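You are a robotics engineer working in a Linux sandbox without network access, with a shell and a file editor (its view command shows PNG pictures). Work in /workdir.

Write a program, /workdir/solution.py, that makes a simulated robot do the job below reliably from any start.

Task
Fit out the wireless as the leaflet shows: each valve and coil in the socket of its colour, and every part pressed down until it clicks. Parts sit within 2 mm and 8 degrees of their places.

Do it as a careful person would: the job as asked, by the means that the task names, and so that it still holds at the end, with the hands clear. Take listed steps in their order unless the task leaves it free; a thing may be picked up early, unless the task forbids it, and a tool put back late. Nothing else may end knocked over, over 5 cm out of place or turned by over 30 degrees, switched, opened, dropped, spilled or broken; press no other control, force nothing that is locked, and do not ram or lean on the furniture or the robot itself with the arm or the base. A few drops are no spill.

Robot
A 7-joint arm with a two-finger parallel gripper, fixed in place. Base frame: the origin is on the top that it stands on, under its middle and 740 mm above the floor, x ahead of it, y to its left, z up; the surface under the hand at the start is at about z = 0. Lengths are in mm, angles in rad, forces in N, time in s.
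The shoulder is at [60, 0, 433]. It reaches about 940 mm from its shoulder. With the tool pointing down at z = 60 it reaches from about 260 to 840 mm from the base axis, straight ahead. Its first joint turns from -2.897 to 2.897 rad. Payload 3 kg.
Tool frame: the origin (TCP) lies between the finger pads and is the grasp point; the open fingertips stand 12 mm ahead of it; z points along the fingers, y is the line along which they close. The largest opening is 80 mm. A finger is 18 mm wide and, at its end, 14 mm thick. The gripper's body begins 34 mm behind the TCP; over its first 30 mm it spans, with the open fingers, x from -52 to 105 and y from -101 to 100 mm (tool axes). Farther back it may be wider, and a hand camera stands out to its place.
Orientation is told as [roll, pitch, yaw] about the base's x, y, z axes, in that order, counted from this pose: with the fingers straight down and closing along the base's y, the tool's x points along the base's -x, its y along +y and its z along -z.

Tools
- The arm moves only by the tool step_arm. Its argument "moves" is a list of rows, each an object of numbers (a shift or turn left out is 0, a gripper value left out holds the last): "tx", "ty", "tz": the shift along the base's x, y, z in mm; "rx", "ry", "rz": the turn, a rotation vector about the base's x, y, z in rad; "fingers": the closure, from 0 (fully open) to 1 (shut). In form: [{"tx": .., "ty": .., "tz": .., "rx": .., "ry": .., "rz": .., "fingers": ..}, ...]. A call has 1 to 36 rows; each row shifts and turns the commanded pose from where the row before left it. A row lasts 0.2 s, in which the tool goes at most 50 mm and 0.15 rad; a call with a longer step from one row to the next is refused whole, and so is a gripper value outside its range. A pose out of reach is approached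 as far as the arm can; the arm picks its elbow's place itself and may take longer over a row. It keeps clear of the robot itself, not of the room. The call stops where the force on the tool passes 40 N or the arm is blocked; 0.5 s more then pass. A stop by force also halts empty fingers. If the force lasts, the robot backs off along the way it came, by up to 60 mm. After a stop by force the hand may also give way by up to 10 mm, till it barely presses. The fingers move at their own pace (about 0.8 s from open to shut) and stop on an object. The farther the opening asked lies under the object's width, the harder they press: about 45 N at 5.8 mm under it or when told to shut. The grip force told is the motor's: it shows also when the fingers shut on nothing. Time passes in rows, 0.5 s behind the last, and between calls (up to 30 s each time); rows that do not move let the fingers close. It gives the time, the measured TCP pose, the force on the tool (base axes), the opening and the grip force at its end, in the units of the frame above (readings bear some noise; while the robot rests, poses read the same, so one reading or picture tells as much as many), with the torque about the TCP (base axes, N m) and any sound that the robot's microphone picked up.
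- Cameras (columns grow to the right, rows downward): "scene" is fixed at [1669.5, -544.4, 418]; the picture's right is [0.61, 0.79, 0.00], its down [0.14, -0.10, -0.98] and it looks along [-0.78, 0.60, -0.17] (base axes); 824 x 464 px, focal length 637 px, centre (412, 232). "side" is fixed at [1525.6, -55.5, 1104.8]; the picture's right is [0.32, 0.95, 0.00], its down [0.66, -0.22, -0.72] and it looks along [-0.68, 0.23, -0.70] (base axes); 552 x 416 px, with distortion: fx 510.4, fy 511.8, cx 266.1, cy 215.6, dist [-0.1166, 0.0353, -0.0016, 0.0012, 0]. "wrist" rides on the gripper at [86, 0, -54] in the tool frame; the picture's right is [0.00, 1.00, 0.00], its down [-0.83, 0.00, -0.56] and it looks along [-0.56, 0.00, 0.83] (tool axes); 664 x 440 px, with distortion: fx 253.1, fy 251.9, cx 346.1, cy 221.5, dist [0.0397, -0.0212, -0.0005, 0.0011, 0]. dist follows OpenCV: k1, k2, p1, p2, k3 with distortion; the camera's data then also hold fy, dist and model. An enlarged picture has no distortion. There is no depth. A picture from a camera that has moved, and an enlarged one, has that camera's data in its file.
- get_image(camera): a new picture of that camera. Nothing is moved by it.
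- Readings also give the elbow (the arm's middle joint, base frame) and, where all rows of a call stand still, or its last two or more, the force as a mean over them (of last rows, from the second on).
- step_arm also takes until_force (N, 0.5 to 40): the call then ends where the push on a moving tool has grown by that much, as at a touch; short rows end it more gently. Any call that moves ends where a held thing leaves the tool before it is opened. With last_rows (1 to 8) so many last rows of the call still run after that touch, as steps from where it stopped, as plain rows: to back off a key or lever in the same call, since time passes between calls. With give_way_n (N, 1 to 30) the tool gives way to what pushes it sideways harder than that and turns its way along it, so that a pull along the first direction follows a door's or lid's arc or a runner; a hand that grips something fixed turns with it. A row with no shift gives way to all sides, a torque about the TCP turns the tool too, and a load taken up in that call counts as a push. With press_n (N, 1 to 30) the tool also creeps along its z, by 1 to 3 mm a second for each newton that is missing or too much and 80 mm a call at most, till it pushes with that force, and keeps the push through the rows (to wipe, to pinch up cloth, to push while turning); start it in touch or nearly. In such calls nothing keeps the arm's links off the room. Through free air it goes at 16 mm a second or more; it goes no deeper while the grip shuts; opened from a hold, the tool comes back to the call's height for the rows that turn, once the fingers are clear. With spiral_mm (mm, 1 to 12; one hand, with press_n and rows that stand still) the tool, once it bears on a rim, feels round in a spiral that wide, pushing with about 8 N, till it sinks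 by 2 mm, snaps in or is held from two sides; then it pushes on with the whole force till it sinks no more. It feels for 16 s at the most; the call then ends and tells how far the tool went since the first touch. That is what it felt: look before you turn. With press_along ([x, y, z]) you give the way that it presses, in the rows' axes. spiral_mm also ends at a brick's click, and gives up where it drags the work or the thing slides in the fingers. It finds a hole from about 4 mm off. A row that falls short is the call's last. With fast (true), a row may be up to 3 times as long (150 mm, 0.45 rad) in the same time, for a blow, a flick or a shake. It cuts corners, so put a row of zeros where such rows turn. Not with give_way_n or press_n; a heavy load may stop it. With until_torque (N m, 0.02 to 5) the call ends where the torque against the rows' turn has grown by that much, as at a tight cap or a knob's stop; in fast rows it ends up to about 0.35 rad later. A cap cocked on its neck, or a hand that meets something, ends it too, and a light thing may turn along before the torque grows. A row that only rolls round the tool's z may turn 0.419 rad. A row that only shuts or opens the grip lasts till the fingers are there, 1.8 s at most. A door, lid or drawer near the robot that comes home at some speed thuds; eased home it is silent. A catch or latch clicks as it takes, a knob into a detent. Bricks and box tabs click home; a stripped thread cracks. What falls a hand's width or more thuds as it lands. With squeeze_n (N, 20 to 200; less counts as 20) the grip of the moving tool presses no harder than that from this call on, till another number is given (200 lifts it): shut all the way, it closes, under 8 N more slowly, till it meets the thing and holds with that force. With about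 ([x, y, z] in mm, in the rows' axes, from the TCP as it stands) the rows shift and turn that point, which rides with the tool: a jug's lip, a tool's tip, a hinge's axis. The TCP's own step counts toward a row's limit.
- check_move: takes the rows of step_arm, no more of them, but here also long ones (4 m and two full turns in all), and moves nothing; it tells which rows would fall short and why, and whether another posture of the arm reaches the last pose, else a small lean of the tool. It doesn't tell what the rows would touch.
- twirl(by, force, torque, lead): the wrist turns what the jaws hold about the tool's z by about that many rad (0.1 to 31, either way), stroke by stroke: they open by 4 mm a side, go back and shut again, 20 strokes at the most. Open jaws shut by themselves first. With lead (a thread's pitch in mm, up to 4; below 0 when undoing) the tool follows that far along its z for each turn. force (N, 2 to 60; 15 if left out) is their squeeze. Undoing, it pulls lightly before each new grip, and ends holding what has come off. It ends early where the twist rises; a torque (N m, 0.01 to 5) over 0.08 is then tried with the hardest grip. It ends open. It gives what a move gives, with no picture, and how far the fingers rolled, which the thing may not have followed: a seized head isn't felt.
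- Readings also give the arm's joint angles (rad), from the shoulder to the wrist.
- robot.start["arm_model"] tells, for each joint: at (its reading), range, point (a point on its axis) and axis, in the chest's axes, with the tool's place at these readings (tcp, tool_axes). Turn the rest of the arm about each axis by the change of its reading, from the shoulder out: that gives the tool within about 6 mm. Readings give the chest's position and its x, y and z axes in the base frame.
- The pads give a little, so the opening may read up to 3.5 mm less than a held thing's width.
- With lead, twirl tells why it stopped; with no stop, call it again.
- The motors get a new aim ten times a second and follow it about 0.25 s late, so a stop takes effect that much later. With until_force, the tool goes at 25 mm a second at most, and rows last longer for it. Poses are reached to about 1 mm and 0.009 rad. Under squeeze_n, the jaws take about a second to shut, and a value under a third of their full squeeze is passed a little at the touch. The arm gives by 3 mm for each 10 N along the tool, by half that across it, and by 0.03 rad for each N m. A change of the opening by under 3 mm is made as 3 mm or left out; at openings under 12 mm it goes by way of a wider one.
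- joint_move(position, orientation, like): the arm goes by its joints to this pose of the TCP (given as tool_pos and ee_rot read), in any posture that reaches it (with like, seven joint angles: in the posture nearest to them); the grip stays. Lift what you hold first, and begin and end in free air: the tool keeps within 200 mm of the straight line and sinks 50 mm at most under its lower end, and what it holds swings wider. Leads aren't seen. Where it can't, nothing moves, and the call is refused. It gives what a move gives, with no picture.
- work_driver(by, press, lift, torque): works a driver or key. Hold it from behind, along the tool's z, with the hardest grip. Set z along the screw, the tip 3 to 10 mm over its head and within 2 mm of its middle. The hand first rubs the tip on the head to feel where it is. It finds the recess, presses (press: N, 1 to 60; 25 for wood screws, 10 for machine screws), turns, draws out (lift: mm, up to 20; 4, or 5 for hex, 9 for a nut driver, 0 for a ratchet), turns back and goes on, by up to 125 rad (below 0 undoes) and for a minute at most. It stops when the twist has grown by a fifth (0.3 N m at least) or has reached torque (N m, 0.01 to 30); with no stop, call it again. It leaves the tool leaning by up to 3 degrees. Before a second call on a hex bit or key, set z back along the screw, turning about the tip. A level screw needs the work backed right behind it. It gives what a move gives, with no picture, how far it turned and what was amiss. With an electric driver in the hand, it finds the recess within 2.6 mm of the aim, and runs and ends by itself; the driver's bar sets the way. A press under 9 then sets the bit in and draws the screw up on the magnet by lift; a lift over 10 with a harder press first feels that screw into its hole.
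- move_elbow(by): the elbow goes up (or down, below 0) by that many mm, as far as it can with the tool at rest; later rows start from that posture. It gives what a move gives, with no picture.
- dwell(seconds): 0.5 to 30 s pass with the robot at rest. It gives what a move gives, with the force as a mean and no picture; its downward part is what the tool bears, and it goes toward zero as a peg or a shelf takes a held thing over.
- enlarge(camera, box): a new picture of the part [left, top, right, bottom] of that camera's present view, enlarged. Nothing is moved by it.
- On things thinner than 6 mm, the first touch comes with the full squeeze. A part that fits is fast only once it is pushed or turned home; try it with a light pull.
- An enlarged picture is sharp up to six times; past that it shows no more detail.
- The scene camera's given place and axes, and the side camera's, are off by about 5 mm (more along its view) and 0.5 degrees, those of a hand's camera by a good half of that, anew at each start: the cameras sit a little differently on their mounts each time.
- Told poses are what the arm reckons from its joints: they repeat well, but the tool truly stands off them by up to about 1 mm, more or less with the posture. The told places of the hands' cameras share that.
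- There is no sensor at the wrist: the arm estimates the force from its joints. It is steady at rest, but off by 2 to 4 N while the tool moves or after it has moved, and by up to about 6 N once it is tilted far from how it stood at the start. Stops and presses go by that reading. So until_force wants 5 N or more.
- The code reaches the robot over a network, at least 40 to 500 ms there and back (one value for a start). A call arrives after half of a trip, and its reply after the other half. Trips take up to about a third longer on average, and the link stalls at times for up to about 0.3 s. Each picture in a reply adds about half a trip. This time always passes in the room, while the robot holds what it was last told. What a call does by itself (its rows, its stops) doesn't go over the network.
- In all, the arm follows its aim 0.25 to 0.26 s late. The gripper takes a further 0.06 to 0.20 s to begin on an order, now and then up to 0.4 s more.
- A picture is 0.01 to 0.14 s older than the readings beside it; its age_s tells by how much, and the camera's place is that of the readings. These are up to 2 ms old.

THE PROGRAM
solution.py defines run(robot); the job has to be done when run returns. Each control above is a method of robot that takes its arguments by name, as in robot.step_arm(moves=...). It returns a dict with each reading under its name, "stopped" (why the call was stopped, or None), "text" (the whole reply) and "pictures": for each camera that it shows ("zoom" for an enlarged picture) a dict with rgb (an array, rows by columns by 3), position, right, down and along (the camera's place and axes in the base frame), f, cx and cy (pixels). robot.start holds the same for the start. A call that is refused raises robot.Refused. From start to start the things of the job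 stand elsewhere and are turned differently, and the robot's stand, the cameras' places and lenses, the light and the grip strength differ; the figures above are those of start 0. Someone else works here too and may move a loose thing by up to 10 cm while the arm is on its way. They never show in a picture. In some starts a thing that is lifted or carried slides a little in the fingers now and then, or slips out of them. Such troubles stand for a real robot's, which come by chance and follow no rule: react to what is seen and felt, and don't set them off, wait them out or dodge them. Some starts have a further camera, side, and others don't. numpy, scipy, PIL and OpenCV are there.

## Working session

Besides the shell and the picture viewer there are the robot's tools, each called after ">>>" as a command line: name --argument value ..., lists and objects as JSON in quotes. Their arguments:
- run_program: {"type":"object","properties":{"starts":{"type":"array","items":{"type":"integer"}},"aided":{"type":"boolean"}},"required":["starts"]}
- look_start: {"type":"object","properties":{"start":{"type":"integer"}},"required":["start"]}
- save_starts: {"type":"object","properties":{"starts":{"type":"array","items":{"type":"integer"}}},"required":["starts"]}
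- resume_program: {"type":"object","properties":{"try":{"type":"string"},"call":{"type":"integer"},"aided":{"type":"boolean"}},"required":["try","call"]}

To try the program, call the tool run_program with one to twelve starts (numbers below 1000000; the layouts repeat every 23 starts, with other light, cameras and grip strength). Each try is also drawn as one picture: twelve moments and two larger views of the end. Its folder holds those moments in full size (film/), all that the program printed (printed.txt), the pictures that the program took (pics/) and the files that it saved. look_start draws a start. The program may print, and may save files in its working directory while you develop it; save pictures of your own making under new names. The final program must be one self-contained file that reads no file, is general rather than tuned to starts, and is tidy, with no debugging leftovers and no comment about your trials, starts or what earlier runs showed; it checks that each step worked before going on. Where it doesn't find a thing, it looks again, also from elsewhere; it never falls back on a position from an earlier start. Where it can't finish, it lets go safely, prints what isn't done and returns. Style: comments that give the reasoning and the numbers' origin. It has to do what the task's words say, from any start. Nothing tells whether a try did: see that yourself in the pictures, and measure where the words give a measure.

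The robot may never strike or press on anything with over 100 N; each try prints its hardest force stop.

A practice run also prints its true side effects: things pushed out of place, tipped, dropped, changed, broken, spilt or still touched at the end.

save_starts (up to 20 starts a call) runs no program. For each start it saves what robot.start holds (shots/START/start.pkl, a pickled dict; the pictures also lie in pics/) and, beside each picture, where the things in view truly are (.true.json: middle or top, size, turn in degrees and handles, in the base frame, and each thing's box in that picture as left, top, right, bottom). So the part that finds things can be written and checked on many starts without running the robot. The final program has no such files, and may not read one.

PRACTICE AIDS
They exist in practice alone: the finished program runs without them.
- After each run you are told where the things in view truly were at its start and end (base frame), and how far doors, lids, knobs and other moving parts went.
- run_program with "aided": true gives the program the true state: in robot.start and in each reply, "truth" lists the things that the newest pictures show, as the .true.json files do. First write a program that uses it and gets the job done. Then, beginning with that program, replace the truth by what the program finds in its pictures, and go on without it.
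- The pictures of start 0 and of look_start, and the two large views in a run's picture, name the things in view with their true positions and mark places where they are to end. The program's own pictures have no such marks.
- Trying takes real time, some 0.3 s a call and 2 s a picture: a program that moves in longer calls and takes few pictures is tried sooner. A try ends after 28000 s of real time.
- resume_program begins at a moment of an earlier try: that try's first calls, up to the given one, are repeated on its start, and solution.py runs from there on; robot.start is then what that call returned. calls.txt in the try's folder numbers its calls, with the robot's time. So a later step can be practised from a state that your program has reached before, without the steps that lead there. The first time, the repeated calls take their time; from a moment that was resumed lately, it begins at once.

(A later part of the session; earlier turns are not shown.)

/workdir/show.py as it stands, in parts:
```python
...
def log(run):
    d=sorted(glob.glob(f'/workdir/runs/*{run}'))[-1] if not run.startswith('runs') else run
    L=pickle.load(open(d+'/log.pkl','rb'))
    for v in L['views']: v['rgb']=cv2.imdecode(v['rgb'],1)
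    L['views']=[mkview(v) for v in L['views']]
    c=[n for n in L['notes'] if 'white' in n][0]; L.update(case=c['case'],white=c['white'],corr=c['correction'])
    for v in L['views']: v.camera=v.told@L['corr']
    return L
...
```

```bash
cd /workdir; cat src/i_look*
```

```text
# --------------------------------------------------------------------------
# Looking round
# --------------------------------------------------------------------------

# Parts with the plainest colours are looked for first; they then no longer mislead the search for the others.
SEARCH_ORDER = ('red valve', 'blue coil', 'green coil', 'gold valve', 'can', 'grey valve', 'knob', 'aerial')
SURE_SPIN = 6.0         # a lead in the pins' score that clutter behind them doesn't bring about
TALLEST = 160.0         # the aerial in its stand
SURVEY_SPOTS = (((-200, -20), (-200, -230), (200, -230), (200, -20)),
                ((0, -150), (-380, -250), (-380, 150), (0, 230), (380, 0), (380, -250)))


def middle_of(name, T):
    return carry(T, SHAPES[name].middle)


def apart(name, A, B):
    """How far the part's axis has moved, at the end where that is more."""
    ends = np.outer([SHAPES[name].bottom, SHAPES[name].top], UP)
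    return np.linalg.norm(carry(A, ends) - carry(B, ends), axis=1).max()


def box_round(point, half):
    return point + grid(*[(-half, half)] * 3)


class Lookout:
    """Keeps the picture of the world up to date."""

    def __init__(self, arm):
        self.arm, self.camera = arm, Camera(arm)
        self.world = self.white = None
        self.seated = set()
        self.spins = {}               # for a part whose pins have been seen, the evidence for each of the SPINS
        self.surveys = 0

    @property
    def missing(self):
        return [name for name in SEARCH_ORDER if name not in self.world.parts and name != self.arm.held]

    @property
    def loose(self):
        return [name for name in SEARCH_ORDER if name in self.world.parts and name not in self.seated]

    @property
    def room(self):
        """The world to move in: while a part is missing, it may stand anywhere."""
        return World(self.world.case, self.world.parts, TALLEST - 25 if self.missing else 0.0)

    def forget(self, name):
        self.world = self.world.without(name)
        self.seated.discard(name)
        self.spins.pop(name, None)

    def spin_known(self, name):
        return name in self.spins and best_spin(SHAPES[name], self.spins[name])[1] > SURE_SPIN

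    def weigh_spin(self, name, T, views):
        """Add these views to the evidence of how the pins are turned; return the pose turned to suit it."""
        shape, others = SHAPES[name], self.world.without(name)
        scores = self.spins.get(name, 0) + sum(find_spin(shape, T, view, others) for view in views)
        dev_note('  spin', name, *best_spin(shape, scores - self.spins.get(name, 0)), 'all', *best_spin(shape, scores))  #DEV
        best = best_spin(shape, scores)[0]
        self.spins[name] = np.roll(scores, -best)
        return T @ pose(turn(2, SPINS[best]))

    def loosen_spin(self, name):
        """Closing or opening fingers may roll the part by a few degrees."""
        known = self.spin_known(name)
        self.spins.pop(name, None)
        if known:
            period = 2 * np.pi / len(SHAPES[name].pins)
            self.spins[name] = 1.5 * SURE_SPIN * np.exp(-0.5 * (((SPINS + period / 2) % period - period / 2) / (7 * DEG)) ** 2)

    def find_case(self):
        """Sweep the table from high up till the case shows, then measure it and the camera's mounting error."""
        unknown = World(pose(p=(5000, 0, 0)), level=280.0)
        ahead = np.arctan2(self.arm.tool[1, 3], self.arm.tool[0, 3])
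        for (radius, lean), swing in itertools.product(((450, 20), (520, 5), (380, 35)), (0, 0.8, -0.8, 1.6, -1.6)):
            T = pose(turn(2, ahead + swing)) @ pose(turn(1, lean * DEG) @ FINGERS_DOWN, (radius, 0, 420))
            cost, q = reach(unknown, T[None], self.arm.q)
            if np.isfinite(cost[0]):
                self.arm.travel(unknown, q[0])
                case = spot_case(self.camera.shoot())
                if case is not None:
                    break
        else:
            raise Setback('the case is not to be seen')
        middle, corners = carry(case, SOCKET_TOP * UP), carry(case, grid((-135, 140), (-75, 75), [SOCKET_TOP]))
        views = []
        for azimuth, lean in ((0, 5), (0, 40), (90, 35), (-90, 35)):
            azimuths, leans = grid(azimuth + np.array([0, -20, 20, -45, 45]), (lean, 0.7 * lean)).T * DEG
            self.camera.aim(World(case, level=TALLEST - 25), middle,
                            from_above(azimuths + np.arctan2(-middle[1], -middle[0]), leans), (270, 320),
                            0.1 * np.arange(len(leans)))
            views.append(self.camera.shoot(corners))
        for _ in range(2):
            case, self.camera.correction, count = fit_case(views, case)
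            for view in views:
                view.camera = view.told @ self.camera.correction
        if count < 12:
            raise Setback('the sockets are not plainly seen')
        self.world, self.white = World(case), grey_socket_colour(views, case)
        dev_note('case', case[:3, 3], count, case=case, white=self.white, correction=self.camera.correction)  #DEV
        return views

    def overview(self, spot, azimuth):
        """A wide picture of the table round the spot, taken a little aslant so that standing parts show their sides."""
        azimuths, leans = grid(np.arange(0, 360, 30), (22, 12, 32, 3)).T * DEG
        costs = 1 - np.cos(azimuths - azimuth) + np.abs(leans - 22 * DEG) * 6
        self.camera.aim(self.room, spot, from_above(azimuths, leans), (400, 360, 440), costs, self.world.board[:3, 0])
        return self.camera.shoot(spot + grid((-310, 310), (-200, 200), [0]) @ self.world.board[:3, :3].T)

    def survey(self, views=()):
        """Look for the missing parts: round the board first, then over the whole table; each time from a new side."""
        views = list(views)
        side = np.arctan2(*-self.world.board[1::-1, 1]) + self.surveys * 100 * DEG
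        self.surveys += 1
        for spots in SURVEY_SPOTS:
            for x, y in spots:
                with contextlib.suppress(Setback):
                    views.append(self.overview(carry(self.world.board, (x, y, 20)), side))
            self.search(views)
            if not self.missing:
                return

    def search(self, views):
        """Find the missing parts in these views, and any that are no longer where they were."""
        search = Search(views, self.world, self.white)
        for name in self.loose:
            vote, area = search.judge(name, self.world.parts[name])
            if area > 8 and vote < 0.4:
                self.forget(name)
                search.remove(name)
        region = carry(self.world.board, grid(spaced(-580, 580, 7), spaced(-410, 355, 7), (22, 38, 60, 92)))
        height = World(self.world.case).distance(region, within=65.0)
        region = region[(height > 8) & ((height < 45) | (region[:, 2] < 70))]
        names = self.missing
        for name in names:
            search.place(name, search.find(name, region)[0])
        for name in names:
            T, vote, area = search.find(name, region, search.world.parts[name])
            T, share = fit_edges(SHAPES[name], T, views, search.world.without(name), (6, 4, 2), pins=False)
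            dev_note('search', name, vote, area, share, views=views, items=[(name, T)])  #DEV
            if vote > 0.6 and area > 8:
                search.place(name, T)
                self.world = self.world.with_part(name, T)
            else:
                search.remove(name)

    def close_ups(self, name):
        """Two pictures of the part: from both its ends if it lies, else from two sides."""
        T, shape, views = self.world.parts[name], SHAPES[name], []
        target = middle_of(name, T)
        azimuths, leans = grid(np.arange(0, 360, 20), (48, 36, 24, 10)).T * DEG
        directions = from_above(azimuths, leans)
        marks = carry(T, np.outer(np.linspace(shape.bottom, shape.top, 5), UP))
        sight = marks[:, None] + directions[:, None, None] * spaced(20, 200, 10)[:, None]
        hidden = (self.world.without(name).distance(sight, within=5.0).min(-1) < 3).mean(-1)
        for end in (1, -1):
            if abs(T[2, 2]) < 0.7:
                costs = 4 * (1 - end * directions @ T[:3, 2])
            else:
                costs = 4 * (1 - np.sin(leans)) + sum(4 * (directions[:, :2] @ unit(v.eye - target)[:2]) ** 2 for v in views)
            # Two pictures from nearly one place would leave the distance open.
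            costs += sum(30 * (directions @ unit(view.eye - target) > np.cos(25 * DEG)) for view in views)
            self.camera.aim(self.room, target, directions, (220, 270, 330), costs + 6 * hidden)
            views.append(self.camera.shoot(box_round(target, 62)))
        return views

    def inspect(self, name):
        """Measure a loose part and its neighbours from close by; if it has gone, look for it."""
        views = self.close_ups(name)
        search = Search(views, self.world, self.white)
        old = self.world.parts[name]
        region = carry(old, SHAPES[name].key[1] * UP) + grid(*[spaced(-42, 42, 6)] * 2, spaced(-18, 18, 9))
        T, share = self.refit(name, search.find(name, region[World(self.world.case).distance(region) > 6], old)[0], old, views)
        vote, area = search.judge(name, T)
        dev_note('inspect', name, vote, area, share, apart(name, T, old), views=views, items=[(name, T)])  #DEV
        if share < (0.22 if vote > 0.5 else 0.45):
            self.forget(name)
            raise Setback(f'the {name} is not where it was')
        if apart(name, T, old) > 4:
            self.spins.pop(name, None)
        if SHAPES[name].hides_spin and T[2, 2] < 0.9:
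            T = self.weigh_spin(name, T, views)
        self.world = self.world.with_part(name, T)
        search.place(name, T)
        for other in self.loose:
            old = self.world.parts[other]
            vote, area = search.judge(other, old)
            if other != name and area > 12:
                T, share = fit_edges(SHAPES[other], old, views, self.world.without(other), (3, 1.5),
                                     (1, 1, 1, 0.03, 0.03, 0.03), pins=False)
                dev_note('  beside', other, vote, area, share, apart(other, T, old), views=views, items=[(other, T)])  #DEV
                if vote < 0.2 and share < 0.18:
                    self.forget(other)
                    raise Setback(f'the {other} is not where it was')
                if share > 0.25:
                    self.world = self.world.with_part(other, T)

    def refit(self, name, T, old, views):
        """The best of the edge fits that start from the new pose and from the old one, with the old spin."""
        shape, others = SHAPES[name], self.world.without(name)

        def best(starts):
            return max((fit_edges(shape, start, views, others, (5, 3, 1.5), pins=False) for start in starts),
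                       key=lambda fit: fit[1])

        found = best([T, old])
        if found[1] < 0.42:
            # A good fit has about half of its points on edges.  Try round about, and standing upright as well.
            middle = pose(p=shape.middle)
            nudges = small_motion(np.random.default_rng(0).normal(0, 1, (8, 6)) * (4, 4, 4, 0.15, 0.15, 0.15))
            x, y, z = middle_of(name, T) - shape.middle
            levels = sorted((0, BOARD_TOP, RACK_TOP, PANEL_TOP), key=lambda level: abs(level - z))[:2]
            starts = list(T @ middle @ nudges @ inv(middle)) + [pose(p=(x, y, level)) for level in levels]
            found = max(found, best(starts), key=lambda fit: fit[1])
        x = found[0][:3, :3].T @ old[:3, 0]
        return found[0] @ pose(turn(2, 0 if shape.bars else np.arctan2(x[1], x[0]))), found[1]

    def picture_of(self, points, border):
        return self.camera.shoot(box_round(points[:, None], border).reshape(-1, 3))

    def measure_held(self):
        """Fit the held part's pose in the fingers; tell whether it is seen well enough to be seated."""
        arm, name = self.arm, self.arm.held
        shape, old = SHAPES[name], arm.tool @ arm.in_hand
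        whole = self.picture_of(carry(old, shape.hull[::5]), 6)

        def fit(start, windows):
            return fit_edges(shape, start, [whole], self.world, windows, (2, 2, 3, 0.1, 0.1, 0.1), pins=False)

        T, share = fit(old, (2, 1))
        # The part may have swung about the pads' common axis, or slid along its own.  That is believed
        # only if it fits clearly better, since an edge of the background may line up with the part's.
        slips = grid(np.arange(-30, 31, 15) * DEG, (-10, 0, 10)) if share < 0.35 else [(0, 0)]
        slid = max((fit(arm.tool @ pose(turn(1, swing)) @ arm.in_hand @ pose(p=slide * UP), (6, 4, 2, 1))
                    for swing, slide in slips), key=lambda found: found[1])
        T, share = slid if slid[1] > share + 0.05 else (T, share)
        if share < 0.15:
            dev_note('held NOT SEEN', name, share, views=[whole], items=[(name, T)])  #DEV
            return False
        foot = self.picture_of(carry(T, shape.hull[shape.hull[:, 2] < 22]), 3)
        pins_show = visible_outline(shape, T, foot, self.world, 1.5)[2].sum() > 8
        if shape.hides_spin and pins_show:
            T = self.weigh_spin(name, T, [foot])
        T = fit_edges(shape, T, [whole, foot], self.world, (1.2, 0.8), (1, 1, 1, 0.03, 0.03, 0.05),
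                      pins=self.spin_known(name))[0]
        dev_note('held', name, share, pins_show, apart(name, T, old), dev_grip(inv(arm.tool) @ T), views=[whole, foot], items=[(name, T)])  #DEV
        arm.in_hand = inv(whole.tool) @ T
        return pins_show or not shape.hides_spin

    def sight(self, marks, place):
        """The place as the camera sees it from here, which takes out the error of the arm's reckoning."""
        view = self.camera.shoot(box_round(place[:3, 3], 50))
        world = self.world.with_part(self.arm.held, view.tool @ self.arm.in_hand) if self.arm.held else self.world
        case, share = fit_edges(marks, self.world.case, [view], world, (3, 1.5, 1), (0.8, 0.8, 0.8, 0.002, 0.002, 0.002),
                                pivot=carry(inv(self.world.case), place[:3, 3]))
        seen = carry(case @ inv(self.world.case), place[:3, 3])
        dev_note('sight', share, seen - place[:3, 3], views=[view], items=[('case' if marks is CASE_MARKS else 'rack', case)])  #DEV
        return pose(place[:3, :3], seen) if share > 0.15 else place

    def check_seats(self, names, views):
        """Make sure that these parts stand on their seats; one that doesn't is loose or missing again."""
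        search = Search(views, self.world, self.white)
        for name in names:
            seat = self.world.parts[name]
            T, share = fit_edges(SHAPES[name], seat, views, self.world.without(name), (4, 2, 1),
                                 (1, 1, 2, 0.03, 0.03, 0.03), pins=False)
            vote, area = search.judge(name, seat)
            dev_note('check', name, share, vote, area, middle_of(name, T) - middle_of(name, seat), views=views, items=[(name, T)])  #DEV
            if area > 8 and vote < 0.2 and share < 0.15:
                self.forget(name)
                raise Setback(f'the {name} is not on its seat')
            if share > 0.3 and np.linalg.norm(middle_of(name, T) - middle_of(name, seat)) > 4:
                self.seated.discard(name)
                self.world = self.world.with_part(name, T)
                raise Setback(f'the {name} stands off its seat')
```

```bash
cd /workdir; cat src/j_job*
```

```text
# --------------------------------------------------------------------------
# The job
# --------------------------------------------------------------------------

SQUEEZE = 40.0
TOUCH = 8.0             # the force's reading wanders by up to 4 N while the arm moves
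PRESS_STEP = 2.2        # adds about 7 N, since the arm gives by 3 mm for each 10 N
HARDEST_PUSH = 38.0     # under the 40 N at which the robot stops and backs off
# How far above its seat a part first meets what it goes onto: the valve's top, the spindle; else its pins' length.
ENTRY = {'can': SOCKET_TOP + SHAPES['grey valve'].top - PANEL_TOP, 'knob': SPINDLE_TOP - PANEL_TOP}
# Pins find their holes from about 1.2 mm and 6 degrees off.  These are the places to try in turn: along the
# camera's line of sight, where one camera is least sure, across it, and turned by so many degrees.
PECKS = ((0, 0, 0), (1.3, 0, 0), (-1.3, 0, 0), (0, 1.2, 0), (0, -1.2, 0), (0, 0, 6), (0, 0, -6), (2.6, 0, 0),
         (-2.6, 0, 0), (1.3, 1.2, 0), (1.3, -1.2, 0), (-1.3, 1.2, 0), (-1.3, -1.2, 0), (0, 2.4, 0), (0, -2.4, 0))
FINGER_MARKS = np.array([(0, 20, 0), (0, -20, 0), (0, 0, -35)])


class Job(Lookout):

    def __init__(self, robot):
        super().__init__(Arm(robot))
        self.failed_grips = []        # tool poses at which a part could not be taken
        self.failed_holds = []        # (part, tilt of the fingers) with which it would not go in

    # ---- taking and letting go

    def take(self, name, grip, width):
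        """Pick the part up with this grip."""
        arm, shape = self.arm, SHAPES[name]
        T, others = self.world.parts[name], self.world.without(name)
        self.failed_grips.append(T @ grip)        # until it proves otherwise
        # Open as wide as the neighbours allow: that forgives more.
        openings = np.minimum(width + np.array([PLAY, 10, 14, 20]), FULL_OPENING)
        costs, q = hand_costs(others, np.tile(T @ grip, (len(openings), 1, 1)), openings, arm.q)
        k = (costs - 0.05 * openings).argmin()
        before = T @ grip @ pose(p=-APPROACH * UP)
        if not np.isfinite(costs[k]):
            raise Setback(f'no room to take the {name}')
        arm.fingers(openings[k])
        arm.come(self.world, before, follow(q[k:k + 1], before)[0])
        # A last look, since the part may have been moved while the arm was on its way.
        view = self.picture_of(carry(T, shape.hull[::5]), 12)
        seen, share = fit_edges(shape, T, [view], others, (4, 2, 1.2), (1, 1, 1, 0.03, 0.03, 0.03), pins=False)
        vote, area = Search([view], self.world, self.white).judge(name, seen)
        dev_note('before', name, openings[k], share, vote, area, seen[:3, 3] - T[:3, 3], apart(name, T, seen), views=[view], items=[(name, seen)])  #DEV
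        if share < (0.15 if vote > 0.2 else 0.35) or apart(name, T, seen) > 4:
            raise Setback(f'the {name} is not where it was')
        tool = shifted(T @ grip, (seen @ grip - T @ grip)[:3, 3])

        def give_up(why):
            arm.held, self.world = None, others.with_part(name, seen)
            arm.fingers(openings[k])
            arm.line(before, step=15)
            return Setback(f'{why} the {name}')

        arm.steer(tool @ pose(p=-12 * UP), until_force=TOUCH) or arm.steer(tool, until_force=TOUCH)
        dev_note('  at grip', *difference(tool, arm.tool), arm.force)  #DEV
        if np.linalg.norm(arm.tool[:3, 3] - tool[:3, 3]) > 3:
            raise give_up('the hand met something at')
        arm.fingers(0, squeeze_n=SQUEEZE)
        dev_note('  gripped', arm.opening, width, arm.force, arm.reply['grip_force'])  #DEV
        if abs(arm.opening + 1 - width) > 4:
            raise give_up('the fingers missed')
        arm.held, arm.grip_width, self.world = name, arm.opening, others
        self.loosen_spin(name)
        # The pads have centred the part between them.
        arm.in_hand = inv(arm.tool) @ seen
        arm.in_hand = shifted(arm.in_hand, -carry(arm.in_hand, grip[2, 3] * UP) * [0, 1, 0])
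        down = arm.aim
        if arm.line(shifted(down, 25 * UP), until_force=15) and arm.tool[2, 3] < down[2, 3] + 20:
            arm.line(down, until_force=TOUCH)
            raise give_up('something holds down')
        self.failed_grips.pop()
        arm.rise(self.world)

    def let_go(self):
        """Open the fingers as far as there is room, and draw them back off the part."""
        arm, name = self.arm, self.arm.held
        T, arm.held = arm.tool @ arm.in_hand, None
        openings = np.minimum(arm.grip_width + 1 + np.array([20, 14, 10, PLAY]), FULL_OPENING)
        gaps = np.array([self.world.gap(arm.tool, finger_points(opening)) for opening in openings])
        self.world = self.world.with_part(name, T)
        self.loosen_spin(name)
        arm.fingers(openings[np.argmax(gaps >= min(4, gaps[-1] - 0.5))])
        back = arm.aim @ pose(p=-np.array([10, 20, 30, APPROACH])[:, None] * UP)
        arm.line(back[np.argmax(np.r_[self.world.without(name).gap(back[1:], arm.moving_points()) < 1, True])], step=12)

    # ---- putting a held part in its place

    def has_room(self, place):
        """Whether the hand, as it now holds the part, is clear of everything with the part at this place."""
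        return self.world.gap(place @ inv(self.arm.in_hand), np.concatenate(
            [HAND_FINE, finger_points(self.arm.grip_width + PLAY - 1)])) > 0.5

    def hover(self, place, q, height):
        """Bring the held part to this height over the place and measure it anew; tell whether the plan still holds."""
        arm, planned = self.arm, self.arm.in_hand
        T = shifted(place @ inv(planned), height * UP)
        arm.come(self.world, T, follow(q[None], T)[0])
        self.measure_held()
        change = np.linalg.norm(carry(inv(planned), HAND_COARSE) - carry(inv(arm.in_hand), HAND_COARSE), axis=1).max()
        return change < 20 and self.has_room(place)

    def offset(self, place):
        """Where the held part's lower end is, seen from the place."""
        arm = self.arm
        return carry(arm.tool @ arm.in_hand, SHAPES[arm.held].bottom * UP) - carry(place, SHAPES[arm.held].bottom * UP)

    def lower(self, place, entry):
        """Lower the held part onto the place till it touches, most exactly at the entry height; return the height left."""
        arm = self.arm

        def go(height):
            return arm.steer(shifted(place @ inv(arm.in_hand), height * UP), until_force=TOUCH)

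        heights = [entry + extra for extra in (7, 4, 2.5) if entry + extra < self.offset(place)[2] - 1]
        if not any(go(height) for height in heights):
            for height in entry + np.array([2, 1.5, 1.2, 1]):
                if np.linalg.norm(self.offset(place)[:2]) < 0.45 or go(height):
                    break
            dev_note('  entering', self.offset(place), difference(place, arm.tool @ arm.in_hand)[1] / DEG)  #DEV
            go(-3.0)
        dev_note('  touched', self.offset(place), arm.force)  #DEV
        return self.offset(place)[2]

    def feel_in(self, place, entry):
        """Lower the part; while it lands on the rim, try again a little to the side.  Return where it went in, or None."""
        arm = self.arm
        along = unit((place[:3, 3] - (arm.tool @ self.camera.mount)[:3, 3]) * [1, 1, 0])
        for a, b, spin in PECKS:
            there = shifted(place, a * along + b * np.cross(UP, along)) @ pose(turn(2, spin * DEG))
            if spin and not (len(SHAPES[arm.held].pins) and self.has_room(there)):
                continue
            left = self.lower(there, entry)
            if left < entry - 3:
                dev_note('in', arm.held, (a, b, spin), ((self.offset(place) * [1, 1, 0]) @ frame_along(along))[:0:-1], arm.clicked)  #DEV
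                return there
            arm.line(shifted(arm.aim, (max(entry - left, 0) + 7) * UP))
            if left > entry + 5:
                break         # it isn't the rim that is in the way
        return None

    def press(self, want):
        """Press straight down through the tool pose want until a click is heard, or as hard as is allowed.

        Under load the arm gives sideways as well, which would tilt the part by 2 degrees; so each step steers back.
        """
        arm = self.arm

        def lean_on(deeper):
            shift, twist = difference(arm.tool, want)
            stopped = arm.line(pose(Rotation.from_rotvec(0.7 * twist).as_matrix() @ arm.aim[:3, :3],
                                    arm.aim[:3, 3] + 1.3 * shift * [1, 1, 0] - deeper * UP))
            dev_note('  press', arm.tool[:3, 3] - want[:3, 3], arm.force, arm.clicked, aim=arm.aim, tool=arm.tool, force=arm.force, torque=arm.reply['torque'])  #DEV
            return stopped

        for _ in range(14):
            spare = 1 - np.linalg.norm(arm.force) / HARDEST_PUSH
            if arm.clicked or spare < 0.05 or lean_on(min(PRESS_STEP, 11 * spare)):
                break
        # The click comes about 1 mm before the part sits flat.
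        for _ in range(2):
            if arm.clicked and (arm.force[2] < 14 or np.linalg.norm(arm.tool[:2, 3] - want[:2, 3]) > 0.6):
                lean_on(1.5 * (arm.force[2] < 14))
        # Take the load off, or the arm springs down as the fingers open.
        arm.line(shifted(arm.tool, -0.8 * UP))

    def thumb(self, name):
        """Press on the top of a part that stands on its seat, with shut fingers."""
        arm = self.arm
        yaw, lean = grid(np.arange(0, 360, 30), (0, 20)).T * DEG
        top = carry(self.world.parts[name], SHAPES[name].top * UP)
        tools = pose(turn(2, yaw) @ turn(1, lean) @ FINGERS_DOWN, top) @ pose(p=(0, 0, -12))
        costs, q = hand_costs(self.world.without(name), tools, np.zeros(len(tools)), arm.q)
        k = (costs + 3 * lean).argmin()
        if np.isfinite(costs[k]):
            arm.rise(self.world)
            arm.fingers(0)
            arm.come(self.world, shifted(tools[k], 14 * UP), q[k])
            arm.line(shifted(tools[k], -3 * UP), until_force=TOUCH)
            self.press(arm.tool)
            arm.line(shifted(arm.aim, 20 * UP))
            arm.fingers(FULL_OPENING)

    def seat(self, name, place, q):
        """Put the held part on its seat and press it home; False if it has to be planned anew."""
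        arm, entry = self.arm, ENTRY.get(name, PIN_LENGTH)
        if not self.hover(place, q, entry + 18):
            return False
        if name == 'can':
            # The valve leaves 7 mm all round; it is the socket that has to be met exactly.
            entry = SOCKET_TOP - PANEL_TOP
            if arm.steer(shifted(place @ inv(arm.in_hand), (entry + 18) * UP), until_force=TOUCH):
                raise Setback('the can does not go over the valve')
        arm.clicked = False
        there = self.feel_in(self.sight(CASE_MARKS, place), entry)
        if there is None:
            self.failed_holds.append((name, np.arctan2(-arm.in_hand[0, 2], -arm.in_hand[2, 2]) / DEG))
            raise Setback(f'the {name} does not go in')
        # The holes have by now put the pins in their true place.
        self.press(shifted(there, self.offset(there) * [1, 1, 0]) @ inv(arm.in_hand))
        dev_note('pressed', name, arm.clicked, self.offset(there), arm.force)  #DEV
        self.let_go()
        if not arm.clicked:
            self.thumb(name)
        if not arm.clicked:
            raise Setback(f'the {name} did not click')
        self.world = self.world.with_part(name, pose(there[:3, :3], self.world.seat(name)[:3, 3]))
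        self.seated.add(name)
        self.check_seats([name], [self.picture_of(carry(self.world.parts[name], SHAPES[name].hull[::5]), 10)])
        return True

    def park(self, name, onward, shun=()):
        """Set the held part down where it can be taken better; False if that has to be planned anew."""
        arm = self.arm
        found = best_parking(self.world, name, arm.in_hand, arm.grip_width + 1, onward, self.spin_known(name), shun)
        if found is None:
            raise Setback(f'no place to set the {name} down')
        place, q = found
        dev_note('park', name, carry(inv(self.world.board), place[:3, 3]), place[:3, 2])  #DEV
        if not self.hover(place, q, 25):
            return False
        if abs(place[2, 3] - RACK_TOP) < 3 and place[2, 2] > 0.99:
            place = self.sight(RACK_MARKS, place)
            x = place[:3, :3].T @ (arm.tool @ arm.in_hand)[:3, 0]
            if self.feel_in(place @ pose(turn(2, np.arctan2(x[1], x[0]))), PIN_LENGTH) is None:
                raise Setback(f'the {name} does not go into the rack')
            arm.line(shifted(arm.tool, -0.3 * UP))
            self.let_go()
        else:
            arm.line(shifted(place @ inv(arm.in_hand), 12 * UP), until_force=TOUCH)
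            self.set_down()
        return True

    def set_down(self):
        """Lower the held part gently onto whatever is under it, and let go."""
        arm = self.arm
        self.spins.pop(arm.held, None)
        lowest = carry(arm.tool, arm.moving_points())[:, 2].min()
        arm.line(shifted(arm.aim, -(lowest + 5) * UP), until_force=6)
        arm.line(shifted(arm.tool, -0.3 * UP))
        self.let_go()

    # ---- choosing what to do

    def push(self, name, start, q, stroke):
        """Slide the part along with shut fingers, a stretch at a time."""
        arm = self.arm
        dev_note('push', name, carry(inv(self.world.board), start[:3, 3]), stroke @ self.world.board[:3, :3])  #DEV
        stroke = stroke * min(1, 130 / np.linalg.norm(stroke))
        arm.fingers(0)
        arm.come(self.world, start, q)
        begin = arm.tool[:3, 3]
        arm.line(shifted(start, stroke), until_force=12)
        gone = arm.tool[:3, 3] - begin
        dev_note('pushed', np.linalg.norm(gone), arm.force)  #DEV
        self.world = self.world.with_part(name, shifted(self.world.parts[name], gone - 6 * unit(gone)))
        self.spins.pop(name, None)
        arm.line(shifted(arm.tool, -4 * unit(stroke)))
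        arm.rise(self.world.without(name))

    def at_its_turn(self, name):
        """The world as it will be when the part's turn comes, if the others of its step go first."""
        step = next(k for k, names in enumerate(STEPS) if name in names)
        earlier = [n for names in STEPS[:step + 1] for n in names if n != name and n not in self.seated]
        return World(self.world.case, {**{n: self.world.seat(n) for n in earlier},
                                       **{n: T for n, T in self.world.parts.items() if n in self.seated or n == name}})

    def choose_grip(self, name, to_seat):
        """The best grip on a loose part, its width, and the onward costs of all grips; what has failed costs more."""
        grips = grips_of(name)
        future = self.world if to_seat else self.at_its_turn(name)
        seat = seat_costs(future, name)
        for tilt in (tilt for part, tilt in self.failed_holds if part == name):
            seat = seat + 4 * np.exp(-((grips.tilt[:, None] - tilt) / 12) ** 2)
        onward = onward_costs(future.without(name), name, seat)
        costs = onward if self.spin_known(name) else any_spin(name, onward)
        marks = carry(self.world.parts[name] @ grips.tools, FINGER_MARKS)
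        for failed in self.failed_grips:
            unlike = np.linalg.norm(marks - carry(failed, FINGER_MARKS), axis=-1).max(-1)
            costs = costs + 6 * np.exp(-(unlike / 25) ** 2)
        cost, grip, width = best_grip(self.world, name, costs)
        dev_note('grip', name, cost, dev_grip(inv(grip)), width)  #DEV
        if not np.isfinite(cost):
            raise Setback(f'no grip on the {name}')
        return grip, width, onward

    def move(self, name, to_seat, shun=()):
        """One pick and place: onto the seat if that is wanted and the grip allows it, else to a better place."""
        arm = self.arm
        grip, width, onward = self.choose_grip(name, to_seat)
        self.take(name, grip, width)
        to_seat &= self.measure_held()
        for _ in range(5):
            places = self.world.seat(name) @ symmetric_turns(name)
            costs, q = placing_costs(self.world, name, arm.in_hand, arm.grip_width + 1, places, arm.q)
            dev_note('  seat costs', costs.min())  #DEV
            if to_seat and np.isfinite(costs.min()):
                done = self.seat(name, places[costs.argmin()], q[costs.argmin()])
            else:
                done = self.park(name, onward, shun)
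            arm.rise(self.world)
            if done:
                return
        raise Setback(f'the {name} keeps sliding in the fingers')

    def advance(self, name, to_seat):
        """Do the next thing toward getting the part seated, or only out into the open."""
        self.arm.fingers(FULL_OPENING)
        self.inspect(name)
        if can_take(self.world, name):
            return self.move(name, to_seat)
        other, push = way_to_free(self.world, name, self.loose)
        if other != name:
            self.inspect(other)
            other, push = way_to_free(self.world, name, self.loose)
        if push:
            self.push(other, *push)
        else:
            self.move(other, False, [self.world.parts[name][:3, 3]])

    def recover(self):
        """After a setback: set down what is held, and get the hand into free air."""
        arm = self.arm
        for _ in range(4):
            with contextlib.suppress(Setback):
                arm.rise(self.world)
                if not arm.held:
                    return arm.fingers(FULL_OPENING)
                self.measure_held()
                self.park(arm.held, np.zeros(grips_of(arm.held).cost.shape))
        with contextlib.suppress(Setback):
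            if arm.held:
                self.set_down()
            arm.rise(self.world)

    @property
    def waiting(self):
        return [name for step in STEPS for name in step if name not in self.seated]

    def next_step(self):
        """Work on the part whose turn it is; False if that isn't to be found."""
        due = [name for name in next(step for step in STEPS if self.waiting[0] in step)
               if name in self.loose]
        if not due:
            return False
        # A part that the seated ones would hem in has to come out while there is still room.
        hemmed = [name for name in self.waiting if name in self.loose and name != due[0]
                  and not np.isfinite(best_grip(self.at_its_turn(name), name)[0])]
        dev_note('== next', due[0], hemmed)  #DEV
        self.advance(*((hemmed[0], False) if hemmed else (due[0], True)))
        return True

    def last_look(self):
        """Look the finished wireless over from the front and the back, which also leaves the hand well clear."""
        middle = carry(self.world.case, 100 * UP)
        views = [self.overview(middle, np.arctan2(*side * self.world.case[1::-1, 1])) for side in (1, -1)]
        self.check_seats(self.seated - {'grey valve'}, views)        # that one is under the can

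    def work(self):
        self.survey(self.find_case())
        in_vain = 0
        for _ in range(70):
            try:
                if not self.waiting:
                    return self.last_look()
                # A part that isn't seen may be hidden by another: go on as far as possible, and then look again.
                missing = len(self.missing)
                if missing and in_vain < 1 or not self.next_step():
                    self.survey()
                    in_vain = in_vain + 1 if len(self.missing) >= missing else 0
                if in_vain > 3:
                    return print('Not found:', ', '.join(self.missing))
            except Setback as setback:
                print('Setback:', setback)
                dev_setback()  #DEV
                self.recover()
                in_vain = 0


def run(robot):
    job = Job(robot)
    try:
        job.work()
    except (Setback, robot.Refused) as trouble:
        print('Giving up:', trouble)
    finally:
        if job.waiting and job.world:
            job.recover()
        print('Not fitted: ' + ', '.join(job.waiting) if job.waiting else 'All parts are seated and have clicked.')
```

```bash
cd /workdir; cat nt.sh; cat show.py; ./nt.sh 015_start5 0 1000 "beside|entering|search |  spin|at grip|gripped|seat costs|  press" | tail -40; tail -30 runs/015_start5/notes.txt
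```

```text
#!/bin/bash
# nt.sh RUN FROM TO : notes without the chatter
f=$(ls -d /workdir/runs/*$1 | tail -1)/notes.txt
awk -v a=${2:-0} -v b=${3:-100000} '$1+0>=a && $1+0<=b && $1 ~ /^[0-9]+$/' $f | grep -v -E "${4:-beside|  press |entering|search }" | sed "s/\['v/v/; s/', 'v/,/; s/'\]$//; s/  */ /g; s/<run_path>.Setback://" | cut -c1-130
import sys
from data import *
def log(run):
    d=sorted(glob.glob(f'/workdir/runs/*{run}'))[-1] if not run.startswith('runs') else run
    L=pickle.load(open(d+'/log.pkl','rb'))
    for v in L['views']: v['rgb']=cv2.imdecode(v['rgb'],1)
    L['views']=[mkview(v) for v in L['views']]
    c=[n for n in L['notes'] if 'white' in n][0]; L.update(case=c['case'],white=c['white'],corr=c['correction'])
    for v in L['views']: v.camera=v.told@L['corr']
    return L
MARKS={'case':CASE_MARKS,'rack':RACK_MARKS}
if __name__=='__main__':
    L=log(sys.argv[1]); ims=[]; lab=[]
    for a in sys.argv[2].split(','):
        if a[0]=='v': ims.append(L['views'][int(a[1:])].rgb.astype(np.uint8)); lab.append(a); continue
        n=L['notes'][int(a)]
        for k in n['views'][-4:]:
            items=[(MARKS.get(s,s),T) for s,T in n.get('items',[])]
            ims.append(draw(L['views'][k],items,World(L['case'],{a:b for a,b in n['parts'].items() if a not in dict(n.get('items',[]))}))); lab.append('v%d '%k+n['line'][:90])
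    n=min(len(ims),2 if len(ims)<=4 else 3)
    mont(ims,'pics/a.png',n,float(sys.argv[3]) if len(sys.argv)>3 else 1 if n<3 else .8,lab)
0 t16 case [480.12 374.65 0.14] 24 
9 t28 == next grey valve [] 
10 t72 inspect grey valve 1.98 32.90 0.63 0.71 v9,10
15 t72 grip grey valve 11.78 h44 a70 t10 32.00 
16 t86 before grey valve 52.00 0.56 2.62 16.83 [-0.6 -0.01 0.07] 0.71 v11
20 t94 held grey valve 0.56 True 0.91 h45 a70 t9 v12,13
23 t106 held grey valve 0.59 True 0.68 h44 a70 t9 v14,15
24 t106 sight 0.41 [-0.13 -0.05 -0.1 ] v16
26 t113 touched [ 1.14 0.53 11.23] [ 1.8 -0.6 0.1] 
28 t118 touched [ 0.23 0.72 10.9 ] [ 1.3 -1.9 -1.6] 
30 t122 touched [-0.05 -0.32 10.44] [ 1.8 -2.8 -0.4] 
32 t126 touched [ 0.27 0.03 11.1 ] [ 0.9 -2. 1.3] 
34 t132 touched [ 0.71 -0.05 4. ] [ 1.2 -1. -3.8] 
35 t132 in grey valve (0, -1.2, 0) [ 0.17 -0.51] False 
42 t137 pressed grey valve True [ 0.64 0.59 -0.01] [ 2.7 -0.4 -4. ] 
43 t140 check grey valve 0.50 0.00 0.00 [-0.03 -0.03 -0.14] v17
44 t140 == next can [] 
45 t158 inspect can 2.06 74.81 0.53 1.44 v18,19
48 t158 grip can 3.12 h50 a70 t100 51.00 
49 t168 before can 71.00 0.54 2.36 35.10 [-0.09 -0.14 0.25] 0.81 v20
52 t176 held can 0.43 False 0.59 h50 a70 t100 v21,22
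54 t185 held can 0.49 False 0.44 h50 a70 t100 v23,24
55 t189 sight 0.35 [-0.05 0.23 -0.07] v25
57 t193 touched [ 0.55 -0.05 1.59] [1.9 0.2 5.1] 
58 t193 in can (0, 0, 0) [ 0.49 -0.25] False 
62 t196 pressed can True [0.47 0.28 0.33] [1.8 0.1 7.6] 
63 t199 check can 0.73 0.22 4.57 [-0.36 0.07 -2.11] v26
64 t200 == next gold valve [] 
65 t217 inspect gold valve 1.79 38.21 0.60 1.02 v27,28
70 t217 grip gold valve 10.50 h60 a50 t100 38.00 
71 t223 !! CRASH ow[:, :3, 3]) / 1000, Rotation.from_matrix(
53 t176   seat costs 0.65 
54 t185 held can 0.49 False 0.44 h50 a70 t100 ['v23', 'v24']
55 t189 sight 0.35 [-0.05  0.23 -0.07] ['v25']
56 t192   entering [-0.41  0.03 14.17] [0.02 0.1  0.32] 
57 t193   touched [ 0.55 -0.05  1.59] [1.9 0.2 5.1] 
58 t193 in can (0, 0, 0) [ 0.49 -0.25] False 
59 t194   press [0.23 0.23 1.48] [ 2.  -0.2  9.7] False 
60 t195   press [-0.07  0.23  1.38] [ 1.8 -0.2 15.1] False 
61 t195   press [-0.57  0.13  0.28] [ 0.4  0.6 18.2] True 
62 t196 pressed can True [0.47 0.28 0.33] [1.8 0.1 7.6] 
63 t199 check can 0.73 0.22 4.57 [-0.36  0.07 -2.11] ['v26']
64 t200 == next gold valve [] 
65 t217 inspect gold valve 1.79 38.21 0.60 1.02 ['v27', 'v28']
66 t217   spin gold valve -1 10.72 all -1 10.72 
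67 t217   beside red valve 1.61 30.13 0.56 2.18 ['v27', 'v28']
68 t217   beside green coil 2.19 39.60 0.57 0.76 ['v27', 'v28']
69 t217   beside aerial 0.27 12.05 0.45 1.32 ['v27', 'v28']
70 t217 grip gold valve 10.50 h60 a50 t100 38.00 
71 t223 !! CRASH ow[:, :3, 3]) / 1000, Rotation.from_matrix(
                                                                    ~~~~~~~~~~~~~~~~~~~~^
        T[..., :3, :3] @ np.swapaxes(now[:, :3, :3], 1, 2)).as_rotvec()], 1)
        ^^^^^^^^^^^^^^^^^^^^^^^^^^^^^^^^^^^^^^^^^^^^^^^^^^^
  File "scipy/spatial/transform/_rotation.pyx", line 1159, in scipy.spatial.transform._rotation.Rotation.from_matrix
    u, s, vh = gufunc(a, signature=signature)
               ~~~~~~^^^^^^^^^^^^^^^^^^^^^^^^
    raise LinAlgError("SVD did not converge")
numpy.linalg.LinAlgError: SVD did not converge
 
```

```bash
cd /workdir; ./nt.sh 015_start6 0 1000 "beside|entering|  spin|at grip|gripped|seat costs|  press|held|sight|touched|check|before" | tail -70
```

```text
110 t309 == next red valve [] 
111 t320 inspect red valve 1.86 43.60 0.58 2.26 v50,51
114 t328 inspect aerial 1.42 49.69 0.53 0.73 v52,53
116 t328 grip aerial 1.35 h114 a-0 t90 7.60 
122 t344 park aerial [ -80. -105. 24.] [0. 0. 1.] 
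127 t360 in aerial (0, 0, 0) [0.7 0.51] True 
128 t364 == next red valve [] 
129 t381 inspect red valve 1.93 43.66 0.56 0.31 v60,61
132 t381 grip red valve 12.60 h47 a-90 t-70 38.00 
138 t400 park red valve [-160. -105. 24.] [0. 0. 1.] 
143 t422 in red valve (0, 0, 0) [ 0.45 -0.39] True 
144 t427 == next red valve [] 
145 t434 inspect red valve 1.45 37.69 0.54 1.26 v68,69
148 t434 grip red valve 0.69 h45 a45 t60 38.00 
160 t470 in red valve (0, 0, 0) [0. 0.75] False 
169 t476 pressed red valve True [0.84 0.52 0.21] [-0.1 0.8 -4.7] 
171 t480 == next aerial [] 
172 t489 inspect aerial 1.34 50.36 0.56 0.63 v77,78
176 t489 grip aerial 1.34 h114 a-0 t90 7.60 
188 t522 in aerial (1.3, 0, 0) [2.2 0.29] False 
194 t526 pressed aerial True [ 0.08 0.28 -0.43] [ 0.5 -3.4 2.4] 
196 t530 == next green coil [] 
197 t548 inspect green coil 2.04 41.79 0.74 0.96 v86,87
200 t548 grip green coil 7.20 h36 a70 t90 36.00 
207 t564 park green coil [-313.32 -239.61 19. ] [ 0.87 -0.5 0. ] 
210 t579 == next green coil [] 
211 t589 inspect green coil 1.98 41.76 0.74 5.16 v93,94
213 t589 grip green coil 7.52 h37 a50 t70 36.00 
220 t604 park green coil [-160. -105. 24.] [0. 0. 1.] 
226 t621 in green coil (0, 0, 0) [-0.47 0.23] True 
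227 t625 == next green coil [] 
228 t632 inspect green coil 1.52 42.98 0.70 1.26 v101,102
230 t632 grip green coil 0.74 h39 a35 t20 36.00 
242 t660 in green coil (0, 0, 0) [0.17 0.8 ] False 
247 t664 pressed green coil True [-0.14 -1.26 -0.11] [-0.8 1.7 3.1] 
249 t668 == next blue coil [] 
250 t682 inspect blue coil 2.08 44.13 0.73 0.47 v110,111
252 t682 grip blue coil 1.73 h41 a50 t30 36.00 
266 t718 in blue coil (1.3, 0, 0) [0.85 0.64] False 
271 t722 pressed blue coil True [ 1.08 -0.33 0.12] [ 0.3 -1.8 2.4] 
273 t726 == next knob [] 
274 t741 inspect knob 0.93 38.28 0.72 0.41 v119,120
275 t741 grip knob 8.81 h25 a-10 t-40 27.26 
276 t744 !! SETBACK  no free way for the arm 
277 t746 == next knob [] 
278 t755 inspect knob 1.24 38.22 0.71 0.19 v121,122
279 t755 grip knob 11.19 h22 a-0 t-160 27.26 
281 t766 !! SETBACK  the knob is not where it was 
282 t769 == next knob [] 
283 t793 inspect knob 1.84 30.61 0.72 52.25 v124,125
284 t793 !! SETBACK  no way to take the knob 
285 t798 == next knob [] 
286 t807 inspect knob 1.85 38.27 0.74 0.54 v126,127
287 t807 !! SETBACK  no way to take the knob 
288 t812 == next knob [] 
289 t824 inspect knob 1.81 38.29 0.74 0.25 v128,129
290 t824 !! SETBACK  no way to take the knob 
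291 t829 == next knob [] 
292 t841 inspect knob 1.79 38.27 0.74 0.53 v130,131
293 t841 !! SETBACK  no way to take the knob 
294 t846 == next knob [] 
295 t858 inspect knob 1.86 38.30 0.74 0.30 v132,133
296 t858 !! SETBACK  no way to take the knob 
297 t863 == next knob [] 
298 t875 inspect knob 1.84 38.29 0.74 0.44 v134,135
299 t875 !! SETBACK  no way to take the knob 
300 t881 == next knob [] 
301 t893 inspect knob 1.87 38.27 0.74 0.38 v136,137
302 t893 !! SETBACK  no way to take the knob 
303 t898 !! CRASH p
```

```bash
cd /workdir; ./nt.sh 015_start8 0 1000 "beside|entering|  spin|seat costs|  press" | tail -90
```

```text
0 t17 case [428.03 251.37 -0.79] 24 
1 t40 search red valve 2.18 104.30 0.43 v7,8
2 t40 search blue coil 2.12 169.98 0.44 v7,8
3 t40 search green coil 2.19 124.05 0.43 v7,8
4 t40 search gold valve 2.13 142.69 0.51 v7,8
5 t40 search can 2.31 82.88 0.50 v7,8
6 t40 search grey valve 2.31 52.14 0.49 v7,8
7 t40 search knob 1.77 57.40 0.60 v7,8
8 t40 search aerial 1.64 86.88 0.37 v7,8
9 t40 == next grey valve ['blue coil'] 
10 t81 inspect blue coil 1.90 40.62 0.56 0.65 v9,10
15 t105 inspect red valve 2.41 38.64 0.50 0.49 v11,12
19 t105 grip red valve 0.63 h57 a40 t130 38.00 
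20 t128 before red valve 58.00 0.46 2.42 21.16 [-0.97 -0.14 0.03] 1.45 v13
21 t133 at grip [0.06 0.11 0.04] [-0. -0. 0.] [0.2 0.4 0.3] 
22 t134 gripped 36.80 38.00 [0.2 0.5 0.3] 43.70 
24 t138 held red valve 0.47 True 2.03 h56 a40 t96 v14,15
26 t138 park red valve [-160. -105. 24.] [0. 0. 1.] 
28 t148 held red valve 0.49 True 0.86 h56 a40 t97 v16,17
29 t148 sight 0.59 [-0. -0.44 -0.17] v18
31 t159 touched [ 0.64 -0.18 -0.22] [ 1.5 -0.2 3.8] 
32 t159 in red valve (0, 0, 0) [ 0.14 -0.65] False 
33 t164 == next grey valve ['blue coil'] 
34 t181 inspect blue coil 2.12 44.32 0.64 0.66 v19,20
38 t181 push blue coil [ 19.93 -46.15 32.44] [45.52 -6.66 0. ] 
39 t205 pushed 45.61 [ 0.3 -0.1 -0.9] 
40 t207 == next grey valve [] 
41 t223 inspect grey valve 1.84 33.47 0.57 1.19 v21,22
47 t223 grip grey valve 21.81 h42 a80 t130 32.00 
48 t231 before grey valve 38.00 0.43 1.77 16.52 [ 0.19 -0.98 0.84] 1.43 v23
49 t235 at grip [-0.6 0.25 0.14] [-0. 0. 0.] [-0.1 0.4 -0.9] 
50 t236 gripped 30.40 32.00 [-0.1 0.4 -0.7] 44.00 
52 t240 held grey valve 0.60 True 0.96 h42 a80 t130 v24,25
54 t240 park grey valve [-352.54 -302.66 15.68] [0.87 0.5 0. ] 
55 t244 !! SETBACK <run_path>.Dropped: the grey valve left the fingers 
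56 t258 search grey valve 0.16 3.32 0.13 v28,29
57 t288 search grey valve 0.00 0.00 0.02 v34,35
58 t311 search grey valve 0.83 3.71 0.05 v38,39
59 t342 search grey valve 1.10 7.93 0.03 v44,45
60 t363 search grey valve 0.98 14.79 0.18 v48,49
61 t363 == next grey valve [] 
62 t376 inspect grey valve -2.77 3.68 0.46 76.41 v50,51
65 t398 inspect gold valve 1.69 40.12 0.59 0.99 v52,53
69 t398 push gold valve [-90.77 -54.98 31.6 ] [-46. 0. 0.] 
70 t418 pushed 46.62 [ 0. 0.9 -1.1] 
71 t421 == next grey valve [] 
72 t430 inspect grey valve -0.96 9.81 0.48 9.56 v54,55
74 t444 inspect knob 1.45 35.42 0.68 0.59 v56,57
76 t444 grip knob 3.47 h25 a10 t-40 27.26 
77 t457 before knob 47.26 0.66 1.85 18.74 [ 0.29 -0.67 0.14] 0.75 v58
78 t461 at grip [-0.04 0.44 -0.66] [ 0. -0. -0.] [0.3 0.9 0. ] 
79 t462 gripped 25.20 27.26 [0.3 1. 0. ] 44.00 
80 t465 held knob 0.71 False 0.35 h25 a10 t-40 v59,60
82 t465 park knob [-200. -310. 0.] [0. 0. 1.] 
83 t465 !! SETBACK  no free way for the arm 
84 t465 held knob 0.71 False 0.30 h24 a11 t-40 v61,62
85 t465 park knob [-200. -310. 0.] [0. 0. 1.] 
86 t484 held knob 0.60 False 1.28 h24 a10 t-40 v63,64
87 t494 == next grey valve [] 
88 t509 inspect grey valve -1.28 12.57 0.43 6.58 v65,66
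89 t509 !! SETBACK  the grey valve is not where it was 
90 t532 search grey valve -0.07 0.23 0.42 v69,70
91 t565 search grey valve 0.03 0.07 0.40 v75,76
92 t590 search grey valve 0.82 1.16 0.16 v79,80
93 t631 search grey valve 1.06 7.01 0.03 v85,86
94 t651 search grey valve 1.06 1.30 0.27 v89,90
95 t679 search grey valve 0.93 2.81 0.27 v95,96
96 t707 search grey valve 1.97 6.17 0.21 v99,100
97 t740 search grey valve 0.00 0.00 0.40 v105,106
```

```bash
cd /workdir; cat > t22.py <<'E'
from show import *
import sys
L=log(sys.argv[1]); name=sys.argv[2]
last=None
for k,v in enumerate(L['views']):
    t=v.truth
    if not t: continue
    if k==0: print(type(t), (t[0] if isinstance(t,list) else list(t.items())[0]))
    for o in (t if isinstance(t,list) else t.get('things',[])):
        if name in o.get('name',''):
            s=str({a:b for a,b in o.items() if a not in('box','name')})
            if s!=last: print(k,o['name'],s[:200])
            last=s
E
python t22.py 015_start8 grey | head -30; sed -n 70,100p runs/015_start8/calls.txt | cut -c1-200; cat runs/015_start8/printed.txt | tail; ls runs/015_start8 runs/015_start8/film
```

```text
<class 'list'> {'name': 'grey radio valve', 'centre': [341.0, -70.0, 26.0], 'size': [32.0, 32.0, 79.0], 'yaw': 129.0, 'tilt': 90, 'foot_top_z': [5.0, 47.0]}
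0 grey radio valve {'centre': [341.0, -70.0, 26.0], 'size': [32.0, 32.0, 79.0], 'yaw': 129.0, 'tilt': 90, 'foot_top_z': [5.0, 47.0]}
24 grey radio valve {'centre': [341.0, -69.0, 91.0], 'size': [32.0, 32.0, 79.0], 'yaw': 129.0, 'tilt': 90, 'foot_top_z': [70.0, 112.0]}
25 grey radio valve {'centre': [340.0, -69.0, 91.0], 'size': [32.0, 32.0, 79.0], 'yaw': 129.0, 'tilt': 90, 'foot_top_z': [70.0, 112.0]}
26 grey radio valve {'centre': [625.0, -1406.0, -724.0], 'size': [32.0, 32.0, 79.0], 'yaw': 58.0, 'tilt': 90, 'foot_top_z': [-743.0, -705.0]}
27 grey radio valve {'centre': [432.0, -1709.0, -724.0], 'size': [32.0, 32.0, 79.0], 'yaw': -122.0, 'tilt': 90, 'foot_top_z': [-746.0, -702.0]}
28 grey radio valve {'centre': [397.0, -1764.0, -724.0], 'size': [32.0, 32.0, 79.0], 'yaw': 58.0, 'tilt': 90, 'foot_top_z': [-740.0, -707.0]}
70 162.6 s step_arm
71 163.6 s step_arm
72 165.7 s step_arm
73 168.0 s joint_move
74 169.5 s joint_move
75 171.0 s joint_move
76 172.6 s joint_move
77 174.1 s joint_move
78 174.4 s enlarge
79 177.2 s joint_move
80 179.1 s joint_move
81 181.0 s joint_move
82 181.3 s enlarge
83 193.6 s step_arm
84 195.3 s joint_move
85 197.0 s joint_move
86 198.8 s joint_move
87 202.1 s step_arm
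88 204.7 s step_arm
89 205.7 s step_arm
90 207.1 s step_arm
91 209.8 s step_arm
92 211.9 s joint_move
93 213.3 s joint_move
94 214.8 s joint_move
95 216.2 s joint_move
96 216.5 s enlarge
97 219.1 s joint_move
98 221.1 s joint_move
99 223.0 s joint_move
100 223.3 s enlarge
Setback: the grey valve left the fingers
Setback: no free way for the arm
Setback: the grey valve is not where it was
Not found: grey valve
Not fitted: grey valve, can, gold valve, red valve, aerial, green coil, blue coil, knob
seated 0 setbacks 3 sim 748 real 891 cpu 194 views 107
runs/015_start8:
calls.txt
film
film.png
log.pkl
notes.txt
pics
printed.txt
solution.py

runs/015_start8/film:
00_0s.png
01_27s.png
02_77s.png
03_133s.png
04_166s.png
05_216s.png
06_272s.png
07_342s.png
08_426s.png
09_499s.png
10_618s.png
11_748s.png
```

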